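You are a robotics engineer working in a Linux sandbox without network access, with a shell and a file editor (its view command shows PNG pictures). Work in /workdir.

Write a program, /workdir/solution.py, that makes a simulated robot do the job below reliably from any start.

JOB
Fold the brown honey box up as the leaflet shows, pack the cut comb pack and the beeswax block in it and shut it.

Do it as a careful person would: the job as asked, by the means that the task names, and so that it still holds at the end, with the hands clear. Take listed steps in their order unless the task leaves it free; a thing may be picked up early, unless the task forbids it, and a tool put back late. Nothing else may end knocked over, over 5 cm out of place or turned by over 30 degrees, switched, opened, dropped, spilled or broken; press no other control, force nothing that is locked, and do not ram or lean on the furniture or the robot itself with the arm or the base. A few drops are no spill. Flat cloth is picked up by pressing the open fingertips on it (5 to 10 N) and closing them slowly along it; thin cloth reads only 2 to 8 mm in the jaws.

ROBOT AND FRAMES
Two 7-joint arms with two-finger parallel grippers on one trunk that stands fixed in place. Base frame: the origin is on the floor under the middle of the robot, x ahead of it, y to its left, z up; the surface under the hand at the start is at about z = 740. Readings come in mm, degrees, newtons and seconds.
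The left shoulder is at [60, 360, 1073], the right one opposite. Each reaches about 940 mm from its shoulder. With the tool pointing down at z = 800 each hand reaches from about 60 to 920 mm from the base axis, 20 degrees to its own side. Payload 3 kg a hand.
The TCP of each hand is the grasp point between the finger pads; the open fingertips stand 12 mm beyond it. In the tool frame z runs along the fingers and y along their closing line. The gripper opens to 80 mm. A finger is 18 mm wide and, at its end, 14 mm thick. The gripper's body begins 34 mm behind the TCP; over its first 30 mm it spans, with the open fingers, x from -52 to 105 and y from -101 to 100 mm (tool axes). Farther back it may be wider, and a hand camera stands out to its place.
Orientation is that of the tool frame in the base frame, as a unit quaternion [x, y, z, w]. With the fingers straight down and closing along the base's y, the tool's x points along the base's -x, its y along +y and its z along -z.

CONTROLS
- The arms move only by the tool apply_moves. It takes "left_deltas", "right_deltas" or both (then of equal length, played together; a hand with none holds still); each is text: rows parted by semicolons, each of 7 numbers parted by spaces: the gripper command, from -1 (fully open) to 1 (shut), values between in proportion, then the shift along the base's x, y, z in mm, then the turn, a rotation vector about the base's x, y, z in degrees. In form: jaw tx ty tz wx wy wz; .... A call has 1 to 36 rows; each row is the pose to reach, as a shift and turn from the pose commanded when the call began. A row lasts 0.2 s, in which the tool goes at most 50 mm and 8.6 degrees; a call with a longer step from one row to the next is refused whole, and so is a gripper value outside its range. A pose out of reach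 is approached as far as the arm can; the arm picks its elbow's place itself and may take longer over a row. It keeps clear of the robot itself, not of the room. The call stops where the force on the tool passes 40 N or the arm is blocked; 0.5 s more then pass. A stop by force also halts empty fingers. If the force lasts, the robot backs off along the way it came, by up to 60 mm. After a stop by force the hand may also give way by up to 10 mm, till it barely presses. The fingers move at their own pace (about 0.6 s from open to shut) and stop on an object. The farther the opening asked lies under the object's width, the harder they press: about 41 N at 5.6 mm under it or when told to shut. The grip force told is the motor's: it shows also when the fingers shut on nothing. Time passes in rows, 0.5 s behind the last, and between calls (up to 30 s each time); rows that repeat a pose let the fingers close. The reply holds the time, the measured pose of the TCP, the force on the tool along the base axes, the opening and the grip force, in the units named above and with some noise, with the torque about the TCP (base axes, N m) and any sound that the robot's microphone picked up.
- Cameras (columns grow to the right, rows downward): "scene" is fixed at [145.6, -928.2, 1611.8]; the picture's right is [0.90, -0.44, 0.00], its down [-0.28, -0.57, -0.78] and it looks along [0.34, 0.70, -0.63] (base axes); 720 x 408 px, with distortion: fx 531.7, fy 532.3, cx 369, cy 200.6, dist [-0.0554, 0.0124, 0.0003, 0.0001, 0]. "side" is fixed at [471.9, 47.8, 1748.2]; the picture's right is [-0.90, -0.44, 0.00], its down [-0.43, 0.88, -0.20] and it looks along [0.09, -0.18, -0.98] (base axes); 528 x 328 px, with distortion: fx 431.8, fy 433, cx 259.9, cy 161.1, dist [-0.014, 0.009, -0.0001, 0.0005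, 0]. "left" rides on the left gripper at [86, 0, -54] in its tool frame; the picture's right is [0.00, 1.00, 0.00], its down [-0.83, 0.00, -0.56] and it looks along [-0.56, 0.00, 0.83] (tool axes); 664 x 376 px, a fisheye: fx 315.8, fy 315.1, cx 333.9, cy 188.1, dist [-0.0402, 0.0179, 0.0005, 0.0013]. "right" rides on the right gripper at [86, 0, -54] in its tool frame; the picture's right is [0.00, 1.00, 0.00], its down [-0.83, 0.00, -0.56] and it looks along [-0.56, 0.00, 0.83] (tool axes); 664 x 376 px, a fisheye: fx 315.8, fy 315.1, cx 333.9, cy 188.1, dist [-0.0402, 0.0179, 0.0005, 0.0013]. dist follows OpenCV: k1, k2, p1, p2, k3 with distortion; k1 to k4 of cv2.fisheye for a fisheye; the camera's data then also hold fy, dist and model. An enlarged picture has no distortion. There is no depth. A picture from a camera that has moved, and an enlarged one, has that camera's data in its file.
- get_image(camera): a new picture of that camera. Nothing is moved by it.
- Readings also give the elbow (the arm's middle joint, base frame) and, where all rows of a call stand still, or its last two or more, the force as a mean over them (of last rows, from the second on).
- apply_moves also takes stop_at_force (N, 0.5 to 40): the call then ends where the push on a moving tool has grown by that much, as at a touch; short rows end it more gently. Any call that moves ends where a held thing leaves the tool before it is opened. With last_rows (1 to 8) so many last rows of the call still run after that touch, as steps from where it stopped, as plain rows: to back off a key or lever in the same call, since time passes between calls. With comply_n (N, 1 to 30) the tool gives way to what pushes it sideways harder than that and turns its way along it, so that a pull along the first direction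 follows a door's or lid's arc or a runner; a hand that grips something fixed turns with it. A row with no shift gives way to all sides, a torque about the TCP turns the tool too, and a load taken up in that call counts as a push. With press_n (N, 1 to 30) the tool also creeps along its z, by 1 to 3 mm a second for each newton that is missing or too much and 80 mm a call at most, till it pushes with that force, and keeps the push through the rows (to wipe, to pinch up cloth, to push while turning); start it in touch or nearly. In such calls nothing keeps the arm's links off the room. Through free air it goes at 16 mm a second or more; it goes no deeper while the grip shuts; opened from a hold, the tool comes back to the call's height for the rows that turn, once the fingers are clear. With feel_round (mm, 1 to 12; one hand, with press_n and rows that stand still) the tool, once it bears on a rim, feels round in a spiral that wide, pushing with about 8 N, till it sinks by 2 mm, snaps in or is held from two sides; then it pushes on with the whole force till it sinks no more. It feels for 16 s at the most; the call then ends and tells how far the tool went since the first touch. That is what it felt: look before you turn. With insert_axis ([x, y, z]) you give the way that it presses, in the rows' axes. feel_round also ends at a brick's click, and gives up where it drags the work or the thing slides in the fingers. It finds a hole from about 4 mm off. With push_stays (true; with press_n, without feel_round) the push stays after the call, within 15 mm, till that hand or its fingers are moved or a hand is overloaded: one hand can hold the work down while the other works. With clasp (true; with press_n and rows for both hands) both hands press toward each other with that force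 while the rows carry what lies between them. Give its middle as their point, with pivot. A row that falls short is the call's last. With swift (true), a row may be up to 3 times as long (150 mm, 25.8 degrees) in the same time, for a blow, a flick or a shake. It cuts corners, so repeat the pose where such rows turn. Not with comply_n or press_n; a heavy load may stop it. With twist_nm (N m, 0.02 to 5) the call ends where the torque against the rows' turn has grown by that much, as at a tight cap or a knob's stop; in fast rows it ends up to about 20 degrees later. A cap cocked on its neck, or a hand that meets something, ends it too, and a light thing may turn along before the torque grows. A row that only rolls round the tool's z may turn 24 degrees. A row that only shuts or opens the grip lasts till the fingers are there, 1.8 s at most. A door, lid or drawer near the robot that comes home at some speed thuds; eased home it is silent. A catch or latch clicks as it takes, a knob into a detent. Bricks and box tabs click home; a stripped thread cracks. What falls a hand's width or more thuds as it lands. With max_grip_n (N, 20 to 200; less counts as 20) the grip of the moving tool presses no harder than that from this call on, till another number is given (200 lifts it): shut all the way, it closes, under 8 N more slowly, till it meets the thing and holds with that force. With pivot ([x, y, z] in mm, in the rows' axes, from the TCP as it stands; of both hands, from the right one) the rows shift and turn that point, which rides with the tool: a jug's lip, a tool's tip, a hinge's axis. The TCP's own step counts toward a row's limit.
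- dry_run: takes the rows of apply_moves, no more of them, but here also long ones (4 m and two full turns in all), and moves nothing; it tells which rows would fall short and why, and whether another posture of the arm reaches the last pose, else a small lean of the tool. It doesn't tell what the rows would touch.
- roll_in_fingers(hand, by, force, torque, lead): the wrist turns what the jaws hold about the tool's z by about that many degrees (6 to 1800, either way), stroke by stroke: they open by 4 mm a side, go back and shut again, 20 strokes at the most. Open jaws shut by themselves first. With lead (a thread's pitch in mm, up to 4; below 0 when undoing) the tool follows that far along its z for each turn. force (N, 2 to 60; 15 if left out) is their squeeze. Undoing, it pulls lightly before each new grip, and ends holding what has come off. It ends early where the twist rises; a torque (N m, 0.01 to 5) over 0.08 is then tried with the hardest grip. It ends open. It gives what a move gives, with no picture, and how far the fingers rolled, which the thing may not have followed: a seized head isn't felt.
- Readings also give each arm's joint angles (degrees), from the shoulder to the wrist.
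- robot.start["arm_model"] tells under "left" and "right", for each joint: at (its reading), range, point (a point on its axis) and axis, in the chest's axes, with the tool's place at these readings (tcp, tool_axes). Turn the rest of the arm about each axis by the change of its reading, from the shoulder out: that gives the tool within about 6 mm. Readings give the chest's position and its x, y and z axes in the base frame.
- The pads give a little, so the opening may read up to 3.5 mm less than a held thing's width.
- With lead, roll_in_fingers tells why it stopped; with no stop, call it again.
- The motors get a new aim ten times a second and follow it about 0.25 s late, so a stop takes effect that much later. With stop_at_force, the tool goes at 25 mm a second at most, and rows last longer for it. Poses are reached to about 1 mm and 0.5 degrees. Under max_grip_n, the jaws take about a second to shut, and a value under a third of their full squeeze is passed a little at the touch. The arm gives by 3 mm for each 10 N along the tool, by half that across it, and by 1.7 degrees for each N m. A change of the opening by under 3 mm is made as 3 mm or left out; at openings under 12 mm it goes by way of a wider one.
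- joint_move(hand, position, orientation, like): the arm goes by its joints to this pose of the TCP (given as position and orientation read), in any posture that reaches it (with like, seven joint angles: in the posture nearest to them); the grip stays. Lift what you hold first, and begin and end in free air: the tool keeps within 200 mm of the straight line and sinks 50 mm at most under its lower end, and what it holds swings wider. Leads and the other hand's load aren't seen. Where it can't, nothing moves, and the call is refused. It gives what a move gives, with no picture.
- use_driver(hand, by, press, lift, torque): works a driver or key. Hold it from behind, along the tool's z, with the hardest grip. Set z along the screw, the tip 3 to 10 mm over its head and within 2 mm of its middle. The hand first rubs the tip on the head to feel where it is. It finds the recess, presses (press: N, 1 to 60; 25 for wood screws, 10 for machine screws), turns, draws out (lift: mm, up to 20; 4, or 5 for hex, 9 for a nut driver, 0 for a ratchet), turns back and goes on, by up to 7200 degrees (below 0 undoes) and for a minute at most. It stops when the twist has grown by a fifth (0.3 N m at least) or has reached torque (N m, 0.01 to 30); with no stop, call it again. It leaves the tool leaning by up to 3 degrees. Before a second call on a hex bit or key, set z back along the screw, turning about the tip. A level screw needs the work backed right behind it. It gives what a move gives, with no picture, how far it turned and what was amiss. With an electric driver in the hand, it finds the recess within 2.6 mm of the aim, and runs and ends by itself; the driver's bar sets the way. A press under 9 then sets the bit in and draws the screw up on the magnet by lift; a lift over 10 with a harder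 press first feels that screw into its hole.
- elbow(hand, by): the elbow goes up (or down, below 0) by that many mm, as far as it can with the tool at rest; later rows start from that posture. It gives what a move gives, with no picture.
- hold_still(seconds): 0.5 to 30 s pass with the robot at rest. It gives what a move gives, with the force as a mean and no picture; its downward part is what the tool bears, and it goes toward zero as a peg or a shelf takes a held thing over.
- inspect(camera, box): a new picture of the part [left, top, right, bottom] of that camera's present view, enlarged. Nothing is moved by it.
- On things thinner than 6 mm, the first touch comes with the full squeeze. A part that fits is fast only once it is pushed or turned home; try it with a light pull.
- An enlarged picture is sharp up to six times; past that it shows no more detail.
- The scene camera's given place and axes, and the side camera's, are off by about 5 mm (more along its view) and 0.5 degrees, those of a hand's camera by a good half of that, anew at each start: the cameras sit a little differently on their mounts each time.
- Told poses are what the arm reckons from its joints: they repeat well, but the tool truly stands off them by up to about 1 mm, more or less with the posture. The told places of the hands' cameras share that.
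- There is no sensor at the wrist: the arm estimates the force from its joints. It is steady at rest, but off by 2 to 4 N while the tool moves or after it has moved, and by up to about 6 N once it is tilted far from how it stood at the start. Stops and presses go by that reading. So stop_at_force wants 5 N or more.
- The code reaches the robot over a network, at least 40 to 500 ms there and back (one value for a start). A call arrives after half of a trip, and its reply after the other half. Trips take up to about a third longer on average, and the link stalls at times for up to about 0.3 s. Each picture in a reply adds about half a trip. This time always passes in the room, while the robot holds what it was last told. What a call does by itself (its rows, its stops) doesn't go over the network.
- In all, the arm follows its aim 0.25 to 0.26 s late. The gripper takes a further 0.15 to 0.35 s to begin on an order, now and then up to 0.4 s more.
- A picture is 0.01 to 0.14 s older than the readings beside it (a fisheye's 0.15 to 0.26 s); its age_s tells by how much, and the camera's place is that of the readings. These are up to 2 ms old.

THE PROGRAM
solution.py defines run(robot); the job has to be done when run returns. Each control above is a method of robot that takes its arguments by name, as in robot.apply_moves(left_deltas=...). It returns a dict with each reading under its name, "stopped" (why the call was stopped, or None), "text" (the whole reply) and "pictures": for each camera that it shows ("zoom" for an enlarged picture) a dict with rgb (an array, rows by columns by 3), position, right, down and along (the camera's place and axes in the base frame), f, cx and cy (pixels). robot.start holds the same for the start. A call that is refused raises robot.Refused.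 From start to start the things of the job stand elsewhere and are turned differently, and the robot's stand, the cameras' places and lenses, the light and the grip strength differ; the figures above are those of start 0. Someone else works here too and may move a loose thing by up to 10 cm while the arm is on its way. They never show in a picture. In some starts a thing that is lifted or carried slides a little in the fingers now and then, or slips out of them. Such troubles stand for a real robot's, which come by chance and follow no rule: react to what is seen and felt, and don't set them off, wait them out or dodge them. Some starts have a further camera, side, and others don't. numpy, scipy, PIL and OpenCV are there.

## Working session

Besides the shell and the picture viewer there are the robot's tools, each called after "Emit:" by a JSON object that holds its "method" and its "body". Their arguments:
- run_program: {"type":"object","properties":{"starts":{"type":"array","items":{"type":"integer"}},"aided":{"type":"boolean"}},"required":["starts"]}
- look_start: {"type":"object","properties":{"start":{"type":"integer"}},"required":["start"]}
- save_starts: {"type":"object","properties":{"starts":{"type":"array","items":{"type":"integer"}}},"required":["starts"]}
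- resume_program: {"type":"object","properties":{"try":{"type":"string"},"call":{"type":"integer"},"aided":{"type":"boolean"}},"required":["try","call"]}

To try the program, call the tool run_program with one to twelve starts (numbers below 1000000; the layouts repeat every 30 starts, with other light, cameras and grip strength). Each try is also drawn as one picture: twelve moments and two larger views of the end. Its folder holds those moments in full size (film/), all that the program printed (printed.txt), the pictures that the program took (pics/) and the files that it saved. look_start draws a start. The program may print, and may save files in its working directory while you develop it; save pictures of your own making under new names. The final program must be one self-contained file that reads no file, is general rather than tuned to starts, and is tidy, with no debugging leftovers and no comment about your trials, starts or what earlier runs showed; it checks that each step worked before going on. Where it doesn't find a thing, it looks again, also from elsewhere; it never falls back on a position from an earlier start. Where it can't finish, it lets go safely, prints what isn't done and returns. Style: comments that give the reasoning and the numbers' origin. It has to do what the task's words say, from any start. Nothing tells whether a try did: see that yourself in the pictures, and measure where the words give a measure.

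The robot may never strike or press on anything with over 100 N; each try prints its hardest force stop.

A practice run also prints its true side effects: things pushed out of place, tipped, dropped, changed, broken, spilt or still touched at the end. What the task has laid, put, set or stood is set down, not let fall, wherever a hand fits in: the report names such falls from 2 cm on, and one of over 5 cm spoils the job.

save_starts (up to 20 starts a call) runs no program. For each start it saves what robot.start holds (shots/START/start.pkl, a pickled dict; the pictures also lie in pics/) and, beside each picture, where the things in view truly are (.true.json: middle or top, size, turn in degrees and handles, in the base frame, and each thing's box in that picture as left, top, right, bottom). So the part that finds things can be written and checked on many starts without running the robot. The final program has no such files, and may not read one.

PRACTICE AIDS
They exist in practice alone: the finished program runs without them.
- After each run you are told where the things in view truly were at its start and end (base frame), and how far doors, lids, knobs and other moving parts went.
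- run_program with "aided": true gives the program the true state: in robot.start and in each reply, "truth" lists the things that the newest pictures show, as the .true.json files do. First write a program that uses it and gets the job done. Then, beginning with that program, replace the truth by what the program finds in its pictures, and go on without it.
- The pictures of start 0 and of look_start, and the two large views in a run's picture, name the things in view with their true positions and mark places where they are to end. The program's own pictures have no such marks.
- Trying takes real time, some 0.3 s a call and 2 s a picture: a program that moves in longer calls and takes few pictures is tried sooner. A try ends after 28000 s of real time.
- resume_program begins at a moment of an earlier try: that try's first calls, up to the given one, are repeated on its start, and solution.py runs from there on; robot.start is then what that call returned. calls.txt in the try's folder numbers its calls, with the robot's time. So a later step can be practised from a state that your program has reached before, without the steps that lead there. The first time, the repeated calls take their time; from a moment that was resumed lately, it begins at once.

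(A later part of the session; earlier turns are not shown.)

Emit:
{"method": "run_program", "body": {"starts": [5,13,16,0,24], "aided": true}}

```text
start 5: the program ran to its end; ended at 186 s after 101 calls; force stops 0; side effects: none; picture: runs/047_start5/film.png
truly, at the start (base frame, mm): brown honey box middle [481.0, -61.0, 741.0], turned -90.0 degrees; cut comb pack middle [527.0, 220.0, 750.0], turned -14.0 degrees; brown honey box inside top [483.0, -61.0, 743.0], turned -90.0 degrees; beeswax block middle [529.0, -324.0, 748.0], turned 92.0 degrees; brown honey box left lid wing middle [645.0, 28.0, 741.0], turned to 0.0 degrees (shut 90.0, open 0.0); brown honey box left back ear middle [563.0, 38.0, 741.0], turned to 0.0 degrees (shut 90.0, open 0.0); brown honey box left side middle [481.0, 37.0, 741.0], turned to 0.0 degrees (shut 90.0, open 0.0); brown honey box right back ear middle [565.0, -158.0, 741.0], turned to 0.0 degrees (shut 90.0, open 0.0); brown honey box lid middle [643.0, -60.0, 741.0], turned to -0.0 degrees (shut 90.0, open 0.0); brown honey box back wall middle [565.0, -60.0, 741.0], turned to -0.0 degrees (shut 90.0, open 0.0); brown honey box right side middle [482.0, -159.0, 741.0], turned to 0.0 degrees (shut 90.0, open 0.0); brown honey box lid flap middle [716.0, -59.0, 741.0], turned to 0.0 degrees (shut 90.0, open 0.0); brown honey box right lid wing middle [646.0, -148.0, 741.0], turned to 0.0 degrees (shut 90.0, open 0.0); leaflet middle [885.0, -42.0, 873.0], turned -87.0 degrees; brown honey box left front ear middle [395.0, 36.0, 741.0], turned to -0.0 degrees (shut 90.0, open 0.0); brown honey box right front ear middle [397.0, -160.0, 741.0], turned to -0.0 degrees (shut 90.0, open 0.0)
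truly, at the end (base frame, mm): brown honey box middle [469.0, -46.0, 742.0], turned 0.0 degrees; cut comb pack middle [405.0, -402.0, 750.0], turned -90.0 degrees; brown honey box inside top [469.0, -44.0, 743.0], turned 0.0 degrees; beeswax block middle [536.0, -398.0, 748.0], turned 92.0 degrees; brown honey box lid middle [470.0, 115.0, 742.0], turned to -0.0 degrees (shut 90.0, open 0.0); brown honey box right side middle [559.0, -47.0, 758.0], turned to 50.2 degrees (shut 90.0, open 0.0); brown honey box back wall middle [469.0, 37.0, 742.0], turned to -0.0 degrees (shut 90.0, open 0.0); brown honey box right back ear middle [560.0, 36.0, 758.0], turned to 0.1 degrees (shut 90.0, open 0.0); brown honey box left lid wing middle [382.0, 119.0, 742.0], turned to 0.4 degrees (shut 90.0, open 0.0); brown honey box right front ear middle [558.0, -132.0, 758.0], turned to 0.0 degrees (shut 90.0, open 0.0); brown honey box right lid wing middle [558.0, 117.0, 742.0], turned to -0.0 degrees (shut 90.0, open 0.0); brown honey box lid flap middle [471.0, 189.0, 741.0], turned to 0.0 degrees (shut 90.0, open 0.0); brown honey box left back ear middle [372.0, 37.0, 742.0], turned to 0.4 degrees (shut 90.0, open 0.0); brown honey box front wall middle [468.0, -129.0, 742.0], turned to 0.3 degrees (shut 90.0, open 0.0); brown honey box wall top middle [468.0, -154.0, 742.0], turned to -0.0 degrees (shut 90.0, open 0.0); brown honey box left side middle [371.0, -45.0, 742.0], turned to 1.0 degrees (shut 90.0, open 0.0)
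truly, parts that move: brown honey box left lid wing turns from 90 (shut) to 0 (open) degrees: 0 at the start, 0 to 0.4 on the way, 0.4 at the end; brown honey box left back ear turns from 90 (shut) to 0 (open) degrees: 0 at the start, 0 to 0.4 on the way, 0.4 at the end; brown honey box left side turns from 90 (shut) to 0 (open) degrees: 0 at the start, 0 to 1 on the way, 1 at the end; brown honey box right back ear turns from 90 (shut) to 0 (open) degrees: 0 at the start, 0 to 0.1 on the way, 0.1 at the end; brown honey box lid turns from 90 (shut) to 0 (open) degrees: -0 at the start, -0 to -0 on the way, -0 at the end; brown honey box back wall turns from 90 (shut) to 0 (open) degrees: -0 at the start, -0 to 0.3 on the way, -0 at the end; brown honey box right side turns from 90 (shut) to 0 (open) degrees: 0 at the start, 0 to 89.4 on the way, 50.2 at the end; brown honey box lid flap turns from 90 (shut) to 0 (open) degrees: 0 at the start, 0 to 0 on the way, 0 at the end
folding the right side: left hand out of reach, approached as far as the arm can: row 11 (row 11: the arm would meet the other arm; short by 6.0 mm and 0.0 degrees)
Stopped: left hand out of reach, approached as far as the arm can: row 1 (row 1: the arm would meet the other arm; short by 3.0 mm and 0.0 degrees). Not done: fold the sides up, fold the ears in, roll and lock the front wall, crease the wings and the flap, raise the back wall, pack the goods, shut the lid.
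The hands could not be drawn clear: left hand out of reach, approached as far as the arm can: row 1 (row 1: the arm would meet the other arm; short by 3.0 mm and 0.0 degrees).

start 13: the program ran to its end; ended at 596 s after 263 calls; force stops 0; side effects: none; picture: runs/047_start13/film.png
truly, at the start (base frame, mm): brown honey box middle [464.0, 21.0, 741.0], turned -169.0 degrees; cut comb pack middle [510.0, 227.0, 750.0], turned 134.0 degrees; brown honey box inside top [465.0, 19.0, 743.0], turned -169.0 degrees; beeswax block middle [393.0, -244.0, 748.0], turned -38.0 degrees; brown honey box lid flap middle [509.0, -209.0, 741.0], turned to 0.0 degrees (shut 90.0, open 0.0); brown honey box left front ear middle [544.0, 124.0, 741.0], turned to -0.0 degrees (shut 90.0, open 0.0); brown honey box lid middle [495.0, -137.0, 741.0], turned to -0.0 degrees (shut 90.0, open 0.0); brown honey box left lid wing middle [582.0, -123.0, 741.0], turned to 0.0 degrees (shut 90.0, open 0.0); leaflet middle [778.0, -125.0, 873.0], turned -104.0 degrees; brown honey box inner wall middle [439.0, 151.0, 741.0], turned to 0.0 degrees (shut 90.0, open 0.0); brown honey box right lid wing middle [410.0, -157.0, 741.0], turned to 0.0 degrees (shut 90.0, open 0.0); brown honey box wall top middle [444.0, 127.0, 741.0], turned to -0.0 degrees (shut 90.0, open 0.0); brown honey box left side middle [561.0, 40.0, 741.0], turned to 0.0 degrees (shut 90.0, open 0.0); brown honey box front wall middle [449.0, 103.0, 741.0], turned to -0.0 degrees (shut 90.0, open 0.0); brown honey box back wall middle [480.0, -61.0, 741.0], turned to -0.0 degrees (shut 90.0, open 0.0); brown honey box left back ear middle [576.0, -41.0, 741.0], turned to 0.0 degrees (shut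 90.0, open 0.0)
truly, at the end (base frame, mm): brown honey box middle [417.0, -293.0, 753.0], turned 89.0 degrees; cut comb pack middle [404.0, -399.0, 750.0], turned 90.0 degrees; brown honey box inside top [415.0, -293.0, 755.0], turned 89.0 degrees; beeswax block middle [535.0, -396.0, 748.0], turned -91.0 degrees; brown honey box inner wall middle [483.0, -287.0, 803.0], turned to 69.9 degrees (shut 90.0, open 0.0); brown honey box left side middle [416.0, -367.0, 785.0], turned to 87.2 degrees (shut 90.0, open 0.0); brown honey box left front ear middle [475.0, -341.0, 782.0], turned to 88.8 degrees (shut 90.0, open 0.0); brown honey box left back ear middle [354.0, -342.0, 783.0], turned to 80.7 degrees (shut 90.0, open 0.0); brown honey box wall top middle [502.0, -289.0, 791.0], turned to 31.0 degrees (shut 90.0, open 0.0); brown honey box front wall middle [490.0, -292.0, 770.0], turned to 57.1 degrees (shut 90.0, open 0.0); brown honey box right front ear middle [477.0, -240.0, 769.0], turned to 88.5 degrees (shut 90.0, open 0.0); brown honey box right back ear middle [356.0, -236.0, 770.0], turned to 80.6 degrees (shut 90.0, open 0.0); brown honey box back wall middle [333.0, -292.0, 754.0], turned to -0.6 degrees (shut 90.0, open 0.0); brown honey box right side middle [418.0, -213.0, 765.0], turned to 86.3 degrees (shut 90.0, open 0.0); brown honey box left lid wing middle [252.0, -378.0, 766.0], turned to 0.5 degrees (shut 90.0, open 0.0); brown honey box lid middle [255.0, -291.0, 754.0], turned to -0.2 degrees (shut 90.0, open 0.0)
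truly, parts that move: brown honey box lid flap turns from 90 (shut) to 0 (open) degrees: 0 at the start, 0 to 0.1 on the way, 0.1 at the end; brown honey box left front ear turns from 90 (shut) to 0 (open) degrees: -0 at the start, -33.7 to 152.6 on the way, 88.8 at the end; brown honey box lid turns from 90 (shut) to 0 (open) degrees: -0 at the start, -0.3 to 0.5 on the way, -0.2 at the end; brown honey box left lid wing turns from 90 (shut) to 0 (open) degrees: 0 at the start, 0 to 0.5 on the way, 0.5 at the end; brown honey box inner wall turns from 90 (shut) to 0 (open) degrees: 0 at the start, -0.2 to 119.8 on the way, 69.9 at the end; brown honey box right lid wing turns from 90 (shut) to 0 (open) degrees: 0 at the start, 0 to 1.5 on the way, 1.5 at the end; brown honey box wall top turns from 90 (shut) to 0 (open) degrees: -0 at the start, -0.6 to 57.6 on the way, 31 at the end; brown honey box left side turns from 90 (shut) to 0 (open) degrees: 0 at the start, 0 to 150.2 on the way, 87.2 at the end
locking the front wall: stopped in row 2 (right hand): the held thing left the tool; the commanded pose is now the measured one
Stopped: the box is not to be seen. Not done: roll and lock the front wall, crease the wings and the flap, raise the back wall, pack the goods, shut the lid.

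start 16: the program ran to its end; ended at 551 s after 250 calls; force stops 0; side effects: none; picture: runs/047_start16/film.png
truly, at the start (base frame, mm): brown honey box middle [535.0, 7.0, 741.0], turned 106.0 degrees; cut comb pack middle [579.0, 220.0, 750.0], turned -32.0 degrees; brown honey box inside top [533.0, 7.0, 743.0], turned 106.0 degrees; beeswax block middle [522.0, -169.0, 748.0], turned 171.0 degrees; brown honey box left side middle [561.0, -87.0, 741.0], turned to -0.0 degrees (shut 90.0, open 0.0); brown honey box left front ear middle [644.0, -64.0, 741.0], turned to -0.0 degrees (shut 90.0, open 0.0); brown honey box left back ear middle [482.0, -109.0, 741.0], turned to 0.0 degrees (shut 90.0, open 0.0); brown honey box front wall middle [615.0, 29.0, 741.0], turned to -0.0 degrees (shut 90.0, open 0.0); brown honey box left lid wing middle [401.0, -121.0, 741.0], turned to 0.0 degrees (shut 90.0, open 0.0); brown honey box wall top middle [639.0, 36.0, 741.0], turned to -0.0 degrees (shut 90.0, open 0.0); brown honey box back wall middle [455.0, -15.0, 741.0], turned to -0.0 degrees (shut 90.0, open 0.0); brown honey box inner wall middle [663.0, 43.0, 741.0], turned to 0.0 degrees (shut 90.0, open 0.0); brown honey box right side middle [509.0, 102.0, 741.0], turned to 0.0 degrees (shut 90.0, open 0.0); brown honey box right front ear middle [591.0, 124.0, 741.0], turned to -0.0 degrees (shut 90.0, open 0.0); brown honey box lid middle [380.0, -36.0, 741.0], turned to -0.0 degrees (shut 90.0, open 0.0); brown honey box right back ear middle [429.0, 79.0, 741.0], turned to 0.0 degrees (shut 90.0, open 0.0)
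truly, at the end (base frame, mm): brown honey box middle [-37.0, -284.0, 76.0], turned 98.0 degrees; cut comb pack middle [470.0, -399.0, 750.0], turned -89.0 degrees; brown honey box inside top [-36.0, -284.0, 74.0], turned 98.0 degrees; beeswax block middle [600.0, -398.0, 748.0], turned -90.0 degrees
truly, parts that move: brown honey box left side turns from 90 (shut) to 0 (open) degrees: -0 at the start, -0 to 148.9 on the way, 87.4 at the end; brown honey box left front ear turns from 90 (shut) to 0 (open) degrees: -0 at the start, -28.9 to 152.1 on the way, 89.4 at the end; brown honey box left back ear turns from 90 (shut) to 0 (open) degrees: 0 at the start, -29.5 to 142.7 on the way, 81.3 at the end; brown honey box front wall turns from 90 (shut) to 0 (open) degrees: -0 at the start, -0 to 99.1 on the way, 88.1 at the end; brown honey box left lid wing turns from 90 (shut) to 0 (open) degrees: 0 at the start, 0 to 0.3 on the way, 0.3 at the end; brown honey box wall top turns from 90 (shut) to 0 (open) degrees: -0 at the start, -0.4 to 56.2 on the way, 42.8 at the end; brown honey box back wall turns from 90 (shut) to 0 (open) degrees: -0 at the start, -0.7 to 0.7 on the way, -0.7 at the end; brown honey box inner wall turns from 90 (shut) to 0 (open) degrees: 0 at the start, -0.3 to 120.4 on the way, 108.9 at the end
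locking the front wall: stopped in row 2 (right hand): the held thing left the tool; the commanded pose is now the measured one
Stopped: the box is not to be seen. Not done: roll and lock the front wall, crease the wings and the flap, raise the back wall, pack the goods, shut the lid.

start 0: the program ran to its end; ended at 593 s after 252 calls; force stops 0; side effects: honey box on the floor; picture: runs/047_start0/film.png
truly, at the start (base frame, mm): brown honey box middle [515.0, -39.0, 741.0], turned -77.0 degrees; cut comb pack middle [624.0, 174.0, 750.0], turned 3.0 degrees; brown honey box inside top [516.0, -38.0, 743.0], turned -77.0 degrees; beeswax block middle [462.0, -265.0, 748.0], turned 157.0 degrees; brown honey box left side middle [493.0, 57.0, 741.0], turned to 0.0 degrees (shut 90.0, open 0.0); brown honey box left back ear middle [574.0, 75.0, 741.0], turned to 0.0 degrees (shut 90.0, open 0.0); brown honey box right side middle [536.0, -135.0, 741.0], turned to 0.0 degrees (shut 90.0, open 0.0); brown honey box right front ear middle [453.0, -153.0, 741.0], turned to -0.0 degrees (shut 90.0, open 0.0); brown honey box left front ear middle [410.0, 38.0, 741.0], turned to -0.0 degrees (shut 90.0, open 0.0); brown honey box right back ear middle [617.0, -116.0, 741.0], turned to 0.0 degrees (shut 90.0, open 0.0); brown honey box left lid wing middle [655.0, 83.0, 741.0], turned to 0.0 degrees (shut 90.0, open 0.0); brown honey box back wall middle [596.0, -20.0, 741.0], turned to -0.0 degrees (shut 90.0, open 0.0); brown honey box front wall middle [433.0, -57.0, 741.0], turned to -0.0 degrees (shut 90.0, open 0.0); brown honey box wall top middle [409.0, -63.0, 741.0], turned to -0.0 degrees (shut 90.0, open 0.0); brown honey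 box right lid wing middle [694.0, -88.0, 741.0], turned to 0.0 degrees (shut 90.0, open 0.0); brown honey box inner wall middle [385.0, -68.0, 741.0], turned to -0.0 degrees (shut 90.0, open 0.0)
truly, at the end (base frame, mm): brown honey box middle [-174.0, -352.0, 2.0], turned -133.0 degrees; cut comb pack middle [470.0, -403.0, 750.0], turned -90.0 degrees; brown honey box inside top [-173.0, -353.0, 3.0], turned -133.0 degrees; beeswax block middle [600.0, -398.0, 748.0], turned -90.0 degrees
truly, parts that move: brown honey box left side turns from 90 (shut) to 0 (open) degrees: 0 at the start, 0 to 148.7 on the way, 87.4 at the end; brown honey box left back ear turns from 90 (shut) to 0 (open) degrees: 0 at the start, -29 to 138.5 on the way, 79 at the end; brown honey box right side turns from 90 (shut) to 0 (open) degrees: 0 at the start, 0 to 148.2 on the way, 87.4 at the end; brown honey box right front ear turns from 90 (shut) to 0 (open) degrees: -0 at the start, -27.4 to 151.1 on the way, 89.3 at the end; brown honey box left front ear turns from 90 (shut) to 0 (open) degrees: -0 at the start, -28.4 to 150 on the way, 89.3 at the end; brown honey box right back ear turns from 90 (shut) to 0 (open) degrees: 0 at the start, -27.8 to 136.5 on the way, 78.4 at the end; brown honey box left lid wing turns from 90 (shut) to 0 (open) degrees: 0 at the start, 0 to 0.2 on the way, 0.2 at the end; brown honey box back wall turns from 90 (shut) to 0 (open) degrees: -0 at the start, -0.1 to 0.8 on the way, -0 at the end
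setting the comb pack aside: stopped in row 5 (left hand): the held thing left the tool; the commanded pose is now the measured one
locking the front wall: stopped in row 1 (right hand): the held thing left the tool; the commanded pose is now the measured one
Stopped: the box is not to be seen. Not done: roll and lock the front wall, crease the wings and the flap, raise the back wall, pack the goods, shut the lid.

start 24: the program ran to its end; ended at 559 s after 252 calls; force stops 0; side effects: none; picture: runs/047_start24/film.png
truly, at the start (base frame, mm): brown honey box middle [473.0, 143.0, 741.0], turned 107.0 degrees; cut comb pack middle [476.0, 308.0, 750.0], turned 28.0 degrees; brown honey box inside top [471.0, 143.0, 743.0], turned 107.0 degrees; beeswax block middle [470.0, -103.0, 748.0], turned 88.0 degrees; brown honey box right side middle [444.0, 237.0, 741.0], turned to 0.0 degrees (shut 90.0, open 0.0); brown honey box right front ear middle [526.0, 262.0, 741.0], turned to -0.0 degrees (shut 90.0, open 0.0); brown honey box right back ear middle [365.0, 212.0, 741.0], turned to 0.0 degrees (shut 90.0, open 0.0); brown honey box left back ear middle [423.0, 25.0, 741.0], turned to 0.0 degrees (shut 90.0, open 0.0); brown honey box left side middle [502.0, 49.0, 741.0], turned to -0.0 degrees (shut 90.0, open 0.0); brown honey box front wall middle [552.0, 168.0, 741.0], turned to -0.0 degrees (shut 90.0, open 0.0); brown honey box wall top middle [576.0, 175.0, 741.0], turned to -0.0 degrees (shut 90.0, open 0.0); brown honey box left lid wing middle [342.0, 11.0, 741.0], turned to 0.0 degrees (shut 90.0, open 0.0); brown honey box right lid wing middle [290.0, 179.0, 741.0], turned to 0.0 degrees (shut 90.0, open 0.0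); brown honey box left front ear middle [583.0, 75.0, 741.0], turned to -0.0 degrees (shut 90.0, open 0.0); brown honey box back wall middle [393.0, 119.0, 741.0], turned to -0.0 degrees (shut 90.0, open 0.0); brown honey box inner wall middle [600.0, 182.0, 741.0], turned to 0.0 degrees (shut 90.0, open 0.0)
truly, at the end (base frame, mm): brown honey box middle [439.0, -215.0, 742.0], turned 95.0 degrees; cut comb pack middle [405.0, -400.0, 750.0], turned 90.0 degrees; brown honey box inside top [437.0, -215.0, 743.0], turned 95.0 degrees; beeswax block middle [535.0, -398.0, 748.0], turned 90.0 degrees; brown honey box left side middle [446.0, -292.0, 763.0], turned to 86.8 degrees (shut 90.0, open 0.0); brown honey box left back ear middle [382.0, -274.0, 764.0], turned to 80.0 degrees (shut 90.0, open 0.0); brown honey box inner wall middle [506.0, -208.0, 793.0], turned to 70.0 degrees (shut 90.0, open 0.0); brown honey box left front ear middle [502.0, -260.0, 764.0], turned to 88.5 degrees (shut 90.0, open 0.0); brown honey box wall top middle [524.0, -207.0, 781.0], turned to 28.0 degrees (shut 90.0, open 0.0); brown honey box front wall middle [512.0, -208.0, 760.0], turned to 56.4 degrees (shut 90.0, open 0.0); brown honey box back wall middle [356.0, -222.0, 742.0], turned to -0.0 degrees (shut 90.0, open 0.0); brown honey box right back ear middle [372.0, -167.0, 765.0], turned to 80.0 degrees (shut 90.0, open 0.0); brown honey box left lid wing middle [284.0, -317.0, 742.0], turned to 0.4 degrees (shut 90.0, open 0.0); brown honey box right front ear middle [493.0, -158.0, 765.0], turned to 88.5 degrees (shut 90.0, open 0.0); brown honey box right side middle [432.0, -137.0, 763.0], turned to 86.1 degrees (shut 90.0, open 0.0); brown honey box lid middle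 [278.0, -229.0, 742.0], turned to -0.0 degrees (shut 90.0, open 0.0)
truly, parts that move: brown honey box right side turns from 90 (shut) to 0 (open) degrees: 0 at the start, 0 to 148 on the way, 86.1 at the end; brown honey box right front ear turns from 90 (shut) to 0 (open) degrees: -0 at the start, -27 to 151.6 on the way, 88.5 at the end; brown honey box right back ear turns from 90 (shut) to 0 (open) degrees: 0 at the start, -27.4 to 141.7 on the way, 80 at the end; brown honey box left back ear turns from 90 (shut) to 0 (open) degrees: 0 at the start, -30.7 to 142 on the way, 80 at the end; brown honey box left side turns from 90 (shut) to 0 (open) degrees: -0 at the start, -0 to 149.2 on the way, 86.8 at the end; brown honey box front wall turns from 90 (shut) to 0 (open) degrees: -0 at the start, -0 to 99.5 on the way, 56.4 at the end; brown honey box wall top turns from 90 (shut) to 0 (open) degrees: -0 at the start, -0.5 to 52.3 on the way, 28 at the end; brown honey box left lid wing turns from 90 (shut) to 0 (open) degrees: 0 at the start, 0 to 0.4 on the way, 0.4 at the end
locking the front wall: stopped in row 1 (right hand): the held thing left the tool; the commanded pose is now the measured one
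Stopped: the box is not to be seen. Not done: roll and lock the front wall, crease the wings and the flap, raise the back wall, pack the goods, shut the lid.
```

```bash
cd /workdir; ls; ls runs | tail -12; wc -l src/*.py; cat src/a_core.py
```

```text
dev
exp
lib.py
mk
mk.sh
mkd
pics
runs
shots
solution.py
src
st1.py
st2.py
st3.py
start0
tools
view
045_start13
045_start16
045_start8
046_start0
046_start13
046_start16
046_start5
047_start0
047_start13
047_start16
047_start24
047_start5
  164 src/a_core.py
  291 src/b_vision.py
  228 src/c_job.py
  376 src/d_fold.py
  222 src/e_shut.py
 1281 total
"""Folds the honey box from its flat blank, packs the comb pack and the wax block in it and shuts it.

Lengths are in mm, angles in degrees, forces in N. Most places are given in the box's own frame: the
origin lies on the table under the middle of the bottom, Y runs towards the lid, X along the back wall.
A waypoint is (TCP position, tool rotation, finger gap), with a gap of None to leave the fingers alone.
"""
import cv2
import numpy as np
from scipy.optimize import brentq
from scipy.spatial.transform import Rotation

HANDS = ("left", "right")
OUTWARD = {"left": 1, "right": -1}
UP = np.array([0.0, 0.0, 1.0])
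TABLE = 740.0       # height of the table top
TIP = 12.3          # the fingertips stand this far beyond the TCP
FINGER = 14.0       # thickness of a fingertip along the closing line
CORNER = 9.0        # half the width of a fingertip
GIVE = 0.3          # the arm yields this many mm per N along the tool, so depth sets a pressing force


class Trouble(Exception):
    """A step cannot go on as planned."""


def cs(angle):
    return np.array([np.cos(np.radians(angle)), np.sin(np.radians(angle))])


def wrap(angle, period=360):
    return (angle + period / 2) % period - period / 2


def turn(axis, angle):
    """Rotation matrix about a unit axis."""
    return cv2.Rodrigues(np.asarray(axis, float) * np.radians(angle))[0]


def steps(first, last, step):
    """Values from just after first up to last, at most one step apart."""
    return np.linspace(first, last, int(abs(last - first) / step) + 2)[1:]


def shifted(waypoint, by, gap=None):
    return waypoint[0] + by, waypoint[1], gap


class Frame:
    """A place on the table and a turn about the vertical."""

    def __init__(self, x, y, yaw):
        self.origin = np.array([x, y, TABLE], float)
        self.yaw = yaw
        self.axes = turn(UP, yaw)

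    def vector(self, x, y, z=0.0):
        return self.axes @ [x, y, z]

    def point(self, x, y, z=0.0):
        return self.origin + self.vector(x, y, z)

    def local(self, point):
        return (point - self.origin) @ self.axes

    def tool(self, azimuth, lean=0.0):
        """Fingers down, the hand camera towards azimuth, the wrist leaning towards the camera's side."""
        return self.axes @ turn(UP, azimuth) @ turn([0, 1, 0], lean) @ np.diag([1.0, -1.0, -1.0])

    def tip(self, x, y, z, azimuth, lean=0.0, gap=None, corner=0):
        """Waypoint with the fingertips' middle at x, y, z; corner +1 or -1 puts their camera-side or far edge there."""
        rotation = self.tool(azimuth, lean)
        return self.point(x, y, z) - rotation @ [corner * CORNER, 0, TIP], rotation, gap


WORLD = Frame(0, 0, 0)


def easy_azimuth(hand, place):
    """The camera azimuth in the middle of the wrist's range (about 160 degrees either way) at that place."""
    return np.degrees(np.arctan2(place[1] - 360 * OUTWARD[hand], place[0] - 60)) + 135 * OUTWARD[hand]


def swing_between(hand, start, goal):
    """Splits the turn between two waypoints into a yaw that avoids the wrist's stop and a remaining rotation vector."""
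    first, last = (easy_azimuth(hand, position) + wrap(np.degrees(np.arctan2(rotation[1, 0], rotation[0, 0]))
                                                       - easy_azimuth(hand, position))
                   for position, rotation, _ in (start, goal))
    return last - first, Rotation.from_matrix(turn(UP, first - last) @ goal[1] @ start[1].T).as_rotvec()


class Arms:
    """Moves the hands along waypoints and keeps the newest readings."""

    def __init__(self, robot):
        self.robot = robot
        self.readings = dict(robot.start)
        self.aim = {hand: (*self.pose(hand), self.gap(hand)) for hand in HANDS}

    def pose(self, hand):
        return (np.array(self.readings[hand + "_position"], float),
                Rotation.from_quat(self.readings[hand + "_orientation"]).as_matrix())

    def gap(self, hand):
        return self.readings[hand + "_finger_gap"]

    def grip(self, hand):
        return self.readings[hand + "_finger_force"]

    def push(self, hand):
        """How hard the hand bears down."""
        return self.readings[hand + "_force"][2]

    def call(self, control, **arguments):
        try:
            reply = getattr(self.robot, control)(**arguments)
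        except self.robot.Refused as refusal:
            raise Trouble(f"{control} was refused: {refusal}") from refusal
        self.readings.update(reply)
        return reply

    def wait(self, seconds):
        self.call("hold_still", seconds=seconds)

    def move(self, hand, *path, **options):
        return self.move_both({hand: path}, **options)

    def move_both(self, paths, mm=40, deg=8, **options):
        """Plays equally long paths together, at most mm and deg per row (0.2 s). Returns the replies' text."""
        rows = {hand: [self.aim[hand]] for hand in paths}
        per_call = 36
        for goals in zip(*paths.values()):
            legs = [(rows[hand], rows[hand][-1], goal, *swing_between(hand, rows[hand][-1], goal))
                    for hand, goal in zip(paths, goals)]
            angle = max(np.hypot(yaw, np.degrees(np.linalg.norm(tilt))) for *_, yaw, tilt in legs)
            length = max(np.linalg.norm(goal[0] - start[0]) for _, start, goal, *_ in legs)
            count = int(np.ceil(max(1.0, angle / deg, length / mm) - 1e-6))
            if angle > 120:     # keeps each call's rotation vectors under half a turn
                per_call = 20
            for made, start, goal, yaw, tilt in legs:
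                made += [(start[0] + t * (goal[0] - start[0]), turn(UP, t * yaw) @ cv2.Rodrigues(t * tilt)[0] @ start[1],
                          start[2] if goal[2] is None else goal[2]) for t in np.arange(1, count + 1) / count]
        total = len(next(iter(rows.values())))
        return " ".join(self.send({hand: made[first:first + per_call] for hand, made in rows.items()}, options)
                        for first in range(1, total, per_call))

    def send(self, rows, options):
        deltas = {}
        for hand, made in rows.items():
            position, rotation, _ = self.aim[hand]
            deltas[hand + "_deltas"] = "; ".join(
                " ".join(f"{value:.3f}" for value in (
                    np.clip(1 - gap / 40, -1, 1), *(p - position),
                    *Rotation.from_matrix(r @ rotation.T).as_rotvec(degrees=True)))
                for p, r, gap in made)
        reply = self.call("apply_moves", **deltas, **options)
        self.aim.update({hand: made[-1] for hand, made in rows.items()})
        short = [line for line in reply["text"].splitlines() if "out of reach" in line]
        # After a stop or a row that fell short, the robot counts from where the hand really is.
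        for hand in HANDS:
            if reply["stopped"] or any(line.startswith(hand) for line in short):
                self.aim[hand] = (*self.pose(hand), self.aim[hand][2])
        if reply["stopped"] or short:
            raise Trouble(reply["stopped"] or short[0])
        return reply["text"]
```

```bash
cd /workdir; cat src/c_job.py
```

```text
# ---------------------------------------------------------------------------------------------- seeing and checking

REST = {hand: WORLD.tip(420, 330 * OUTWARD[hand], 230, 90 * OUTWARD[hand]) for hand in HANDS}
AWAY = {hand: WORLD.tip(420, 450 * OUTWARD[hand], 230, 90 * OUTWARD[hand]) for hand in HANDS}
LENS, GAZE = np.array([86.0, 0.0, -54.0]), np.array([-0.47, 0.0, 0.88])     # tool axes; GAZE passes clear of the fingers


def viewpoint(target, azimuth, distance, lean=0):
    rotation = WORLD.tool(azimuth, lean)
    return target - rotation @ (LENS + distance * GAZE), rotation, 80


class Bench:
    """The arms, their cameras and what is known about the box."""

    def __init__(self, robot):
        self.arms = Arms(robot)
        self.move, self.move_both, self.wait = self.arms.move, self.arms.move_both, self.arms.wait
        self.mounts = {hand: np.zeros(6) for hand in HANDS}
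        self.state = dict.fromkeys(PLACE + CREASES, 0.0)
        self.near = self.far = None     # x of the table's near edge, and of the nearest thing standing behind

    @property
    def box(self):
        return frame_of(self.state)

    def view(self, hand, *path):
        """Takes a picture at the end of a path; a repeated last row lets the camera come to rest."""
        if path:
            self.move(hand, *path, path[-1])
        return View(self.arms.call("get_image", camera=hand)["pictures"][hand], self.mounts[hand])

    def overview(self, x=500, y=300):
        """Both halves of the table from above."""
        self.move_both({hand: 2 * [WORLD.tip(x, y * OUTWARD[hand], 300, 90 * OUTWARD[hand], -10, 80)] for hand in HANDS})
        return [self.view(hand) for hand in HANDS]

    def search(self, what, finder):
        """Looks over the whole table, from other places too, until finder(views) gives a result."""
        for x, y in ((500, 300), (420, 220), (600, 400)):
            views = self.overview(x, y)
            found = finder(views)
            if found is not None:
                return found, views
        raise Trouble(f"the {what} is not to be seen")

    def survey(self):
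        """Finds the flat blank, calibrates both cameras on it and measures the free part of the table."""
        place, first_views = self.search("blank", find_blank)
        self.state.update(place)
        middle = self.box.point(0, MIDDLE)
        self.move_both({hand: [AWAY[hand]] for hand in HANDS})
        seen = []
        for hand, first in zip(HANDS, first_views):
            # Seen from three sides, a mount error shifts the blank three ways, which tells the two apart.
            views = [self.view(hand, viewpoint(middle, (90 + swing) * OUTWARD[hand], distance))
                     for swing, distance in ((-60, 340), (0, 280), (70, 340))] + [first]
            self.state, self.mounts[hand], agreeing = fit_box(
                views, self.state, {"x": 15, "y": 15, "yaw": 5}, self.mounts[hand])
            self.move(hand, AWAY[hand])
            if agreeing < 0.7:
                raise Trouble("the pictures of the blank do not agree with each other")
            seen += views
        x, y = np.moveaxis(TABLE_GRID.xy, -1, 0)
        green = np.max([view.sample(view.table, TABLE_GRID.xy) for view in seen], axis=0) > 0.5
        solid = cv2.morphologyEx(green.astype(np.uint8), cv2.MORPH_OPEN, np.ones((11, 11)))     # drops the grass
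        self.near = x[0, np.argmax(solid[np.abs(y[:, 0]) < 400].mean(0) > 0.4)]
        known = np.max([view.sample(view.card + view.yellow, TABLE_GRID.xy) for view in seen], axis=0) > 0.5
        foreign = cv2.morphologyEx((~green & ~known).astype(np.uint8), cv2.MORPH_OPEN, np.ones((11, 11))) > 0
        self.far = np.min(x[foreign & (x > self.near + 300) & (np.abs(y) < 330)], initial=900)

    def match(self, views, loose):
        """Updates the state from the views, trying every angle for the loose creases. False if they don't fit it."""
        middle = self.box.point(0, MIDDLE)[:2]
        grid = Grid(middle - 360, middle + 360, 2)
        layers = [view.card - view.table for view in views]
        spread = {"x": 15, "y": 15, "yaw": 5,
                  **{name: 10 if name in loose else 4 if abs(self.state[name]) > 4 else 0.5 for name in CREASES}}
        slide = [(name, step * np.arange(-8, 9)) for step in (14, 4, 2) for name in PLACE if name != "yaw" or step < 9]
        best, most = None, 0.75
        for moves in ([], slide):   # the second round follows a box that has been moved
            state = climb(views, layers, grid, box_pieces, self.state, moves)
            for _ in range(2):      # the angles tell best once the place is right
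                sweep = [(name, np.arange(-20 if "ear" in name else 0, 130, 4) - state[name]) for name in loose]
                state, _, agreeing = fit_box(views, climb(views, layers, grid, box_pieces, state, sweep), spread)
            if agreeing > most:
                best, most = state, agreeing
            if most > 0.85:
                break
        self.state = best or self.state
        return best is not None

    def look(self, hand, *loose, at=None):
        """Measures the box from the waypoint at, or from where the hand is; failing that, from higher up."""
        if self.match([self.view(hand, *([at] if at else []))], loose):
            return
        self.withdraw()
        self.search("box", lambda views: self.match(views, loose) or None)
        self.move_both({each: [REST[each]] for each in HANDS})

    def look_over(self, hand, y, *loose):
        """Measures the box from straight above its middle line, where the tops of all walls show against the table."""
        self.look(hand, *loose, at=viewpoint(self.box.point(0, y), self.box.yaw + 90 * OUTWARD[hand], 300, -12))

    def withdraw(self):
        """Eases the fingers, draws both hands out along their own axes and takes them to rest."""
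        for tries_left in (2, 1, 0):
            try:
                for hand in HANDS:
                    position, rotation = self.arms.pose(hand)
                    gap = self.arms.gap(hand)
                    if position[2] < TABLE + 170:
                        here = position, rotation, None
                        self.move(hand, shifted(here, -3 * rotation[:, 2], min(80, gap + 8) if gap > 1 else 0),
                                  *(shifted(here, -back * rotation[:, 2]) for back in (4, 5, 15, 70)), mm=6, max_grip_n=200)
                        self.move(hand, shifted(self.arms.aim[hand], 80 * UP))
                self.move_both({hand: [REST[hand]] for hand in HANDS})
                return
            except Trouble:
                if not tries_left:
                    raise

    def repeat(self, goal, done, act, recheck, tries=3):
        """Acts until done() holds. An attempt that is cut short is followed by a retreat and by recheck()."""
        for _ in range(tries):
            if done():
                return
            try:
                act()
            except Trouble as trouble:
                print(f"{goal}: {trouble}")
                self.withdraw()
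                recheck()
        if not done():
            raise Trouble(f"no success with {goal}")

    def hold_down(self, hand, y):
        """The fingertips pin the card to the table with about 20 N. They land slowly, as the table is hard."""
        azimuth = 90 * OUTWARD[hand]
        self.move(hand, *(self.box.tip(0, y, z, azimuth, gap=80) for z in (70, 6)))
        self.move(hand, self.box.tip(0, y, CARD - 28 * GIVE, azimuth), mm=1.3)

    def lift_off(self, hand, height=70):
        self.move(hand, shifted(self.arms.aim[hand], height * UP), REST[hand])


# ---------------------------------------------------------------------------------------------- moving the goods

PARK_Y = -400       # the goods wait here, beyond the right hand's lowest moves and short of the table's end
GRIP_Z = 9.0        # fingertip height when gripping the goods: clear of the blank, 8 to 11 mm of pad on their sides


class Porter(Bench):
    """Finds, grips, carries and sets down the comb pack and the wax block."""

    def locate(self, name):
        return self.search(name, lambda views: find_block(name, views))[0]

    def grasp(self, hand, name, place):
        """Grips one of the goods last seen at place, following it if it is moved meanwhile."""
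        width, height = GOODS[name][1:]
        for _ in range(5):
            easy = easy_azimuth(hand, place.origin)
            place = Frame(*place.origin[:2], easy + wrap(place.yaw - easy, 180))
            above = np.linalg.norm(self.arms.pose(hand)[0][:2] - place.origin[:2]) < 30
            path = [place.tip(0, 0, z, 0, gap=80) for z in ([height + 12] if above else [130, height + 12])]
            found = find_block(name, [self.view(hand, *path)]) or find_block(name, [self.view(hand, place.tip(0, 0, 200, 0))])
            if found is None:
                break
            place, last = Frame(*found.origin[:2], place.yaw + wrap(found.yaw - place.yaw, 180)), place
            if np.linalg.norm(place.origin - last.origin) > 12 or abs(place.yaw - last.yaw) > 10:
                continue
            self.move(hand, place.tip(0, 0, height + 8, 0))
            self.move(hand, place.tip(0, 0, GRIP_Z, 0), mm=2, stop_at_force=10)
            self.move(hand, place.tip(0, 0, GRIP_Z, 0, gap=0), max_grip_n=20)
            if abs(self.arms.gap(hand) - width) < 4:
                return place
            self.move(hand, place.tip(0, 0, GRIP_Z, 0, gap=80), place.tip(0, 0, GRIP_Z, 0), place.tip(0, 0, 60, 0))
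        raise Trouble(f"no grip on the {name}")

    def carry(self, hand, name, *path, mm=30):
        self.move(hand, *path, mm=mm)
        if self.arms.gap(hand) < GOODS[name][1] - 6:
            raise Trouble(f"the {name} has slipped out")

    def bring(self, hand, name, place, to, yaw=None):
        """Carries one of the goods to a spot on the table, low enough for a slip to do no harm."""
        self.move_both({each: [AWAY[each]] for each in HANDS if each != hand})
        place = self.grasp(hand, name, place)
        goal = Frame(*to, place.yaw if yaw is None else yaw)
        halfway = Frame(to[0], max(to[1], PARK_Y + 110), goal.yaw)    # enters the parking row square, past the neighbour
        self.carry(hand, name, *(frame.tip(0, 0, GRIP_Z + 12, 0) for frame in (place, halfway, goal)),
                   goal.tip(0, 0, GRIP_Z + 5, 0))
        self.move(hand, goal.tip(0, 0, GRIP_Z, 0), mm=1.5)
        self.move(hand, goal.tip(0, 0, GRIP_Z, 0, gap=80), max_grip_n=200)
        return find_block(name, [self.view(hand, goal.tip(0, 0, 130, 0))])

    def handover_spot(self):
        """A free spot on the table that both hands reach well."""
        x, y = np.moveaxis(TABLE_GRID.xy, -1, 0)
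        taken = TABLE_GRID.paint([piece[:, :2] for piece in box_pieces(self.state)])
        room = cv2.distanceTransform(1 - taken, cv2.DIST_L2, 5) * TABLE_GRID.cell
        room = np.min([room, x - self.near - 20, self.far - 70 - x, np.full(x.shape, 60)], axis=0)
        reach = np.hypot(x - 60, np.abs(y) + 360)
        return TABLE_GRID.xy.reshape(-1, 2)[np.argmax(room - np.abs(reach - 520) / 20)]

    def park(self, name, x):
        """Puts one of the goods on the right, from where the right hand can later pack it without passing the lid."""
        place = self.locate(name)
        within_reach = False

        def act():
            nonlocal place, within_reach
            if within_reach or place.origin[1] < 60:
                place = self.bring("right", name, place, (x, PARK_Y), -90) or self.locate(name)
            else:
                place = self.bring("left", name, place, self.handover_spot()) or self.locate(name)
                within_reach = True

        def recheck():
            nonlocal place, within_reach
            place, within_reach = self.locate(name), False

        self.repeat(f"setting the {name} aside", lambda: np.linalg.norm(place.origin[:2] - [x, PARK_Y]) < 25,
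                    act, recheck, tries=6)
        return place
```

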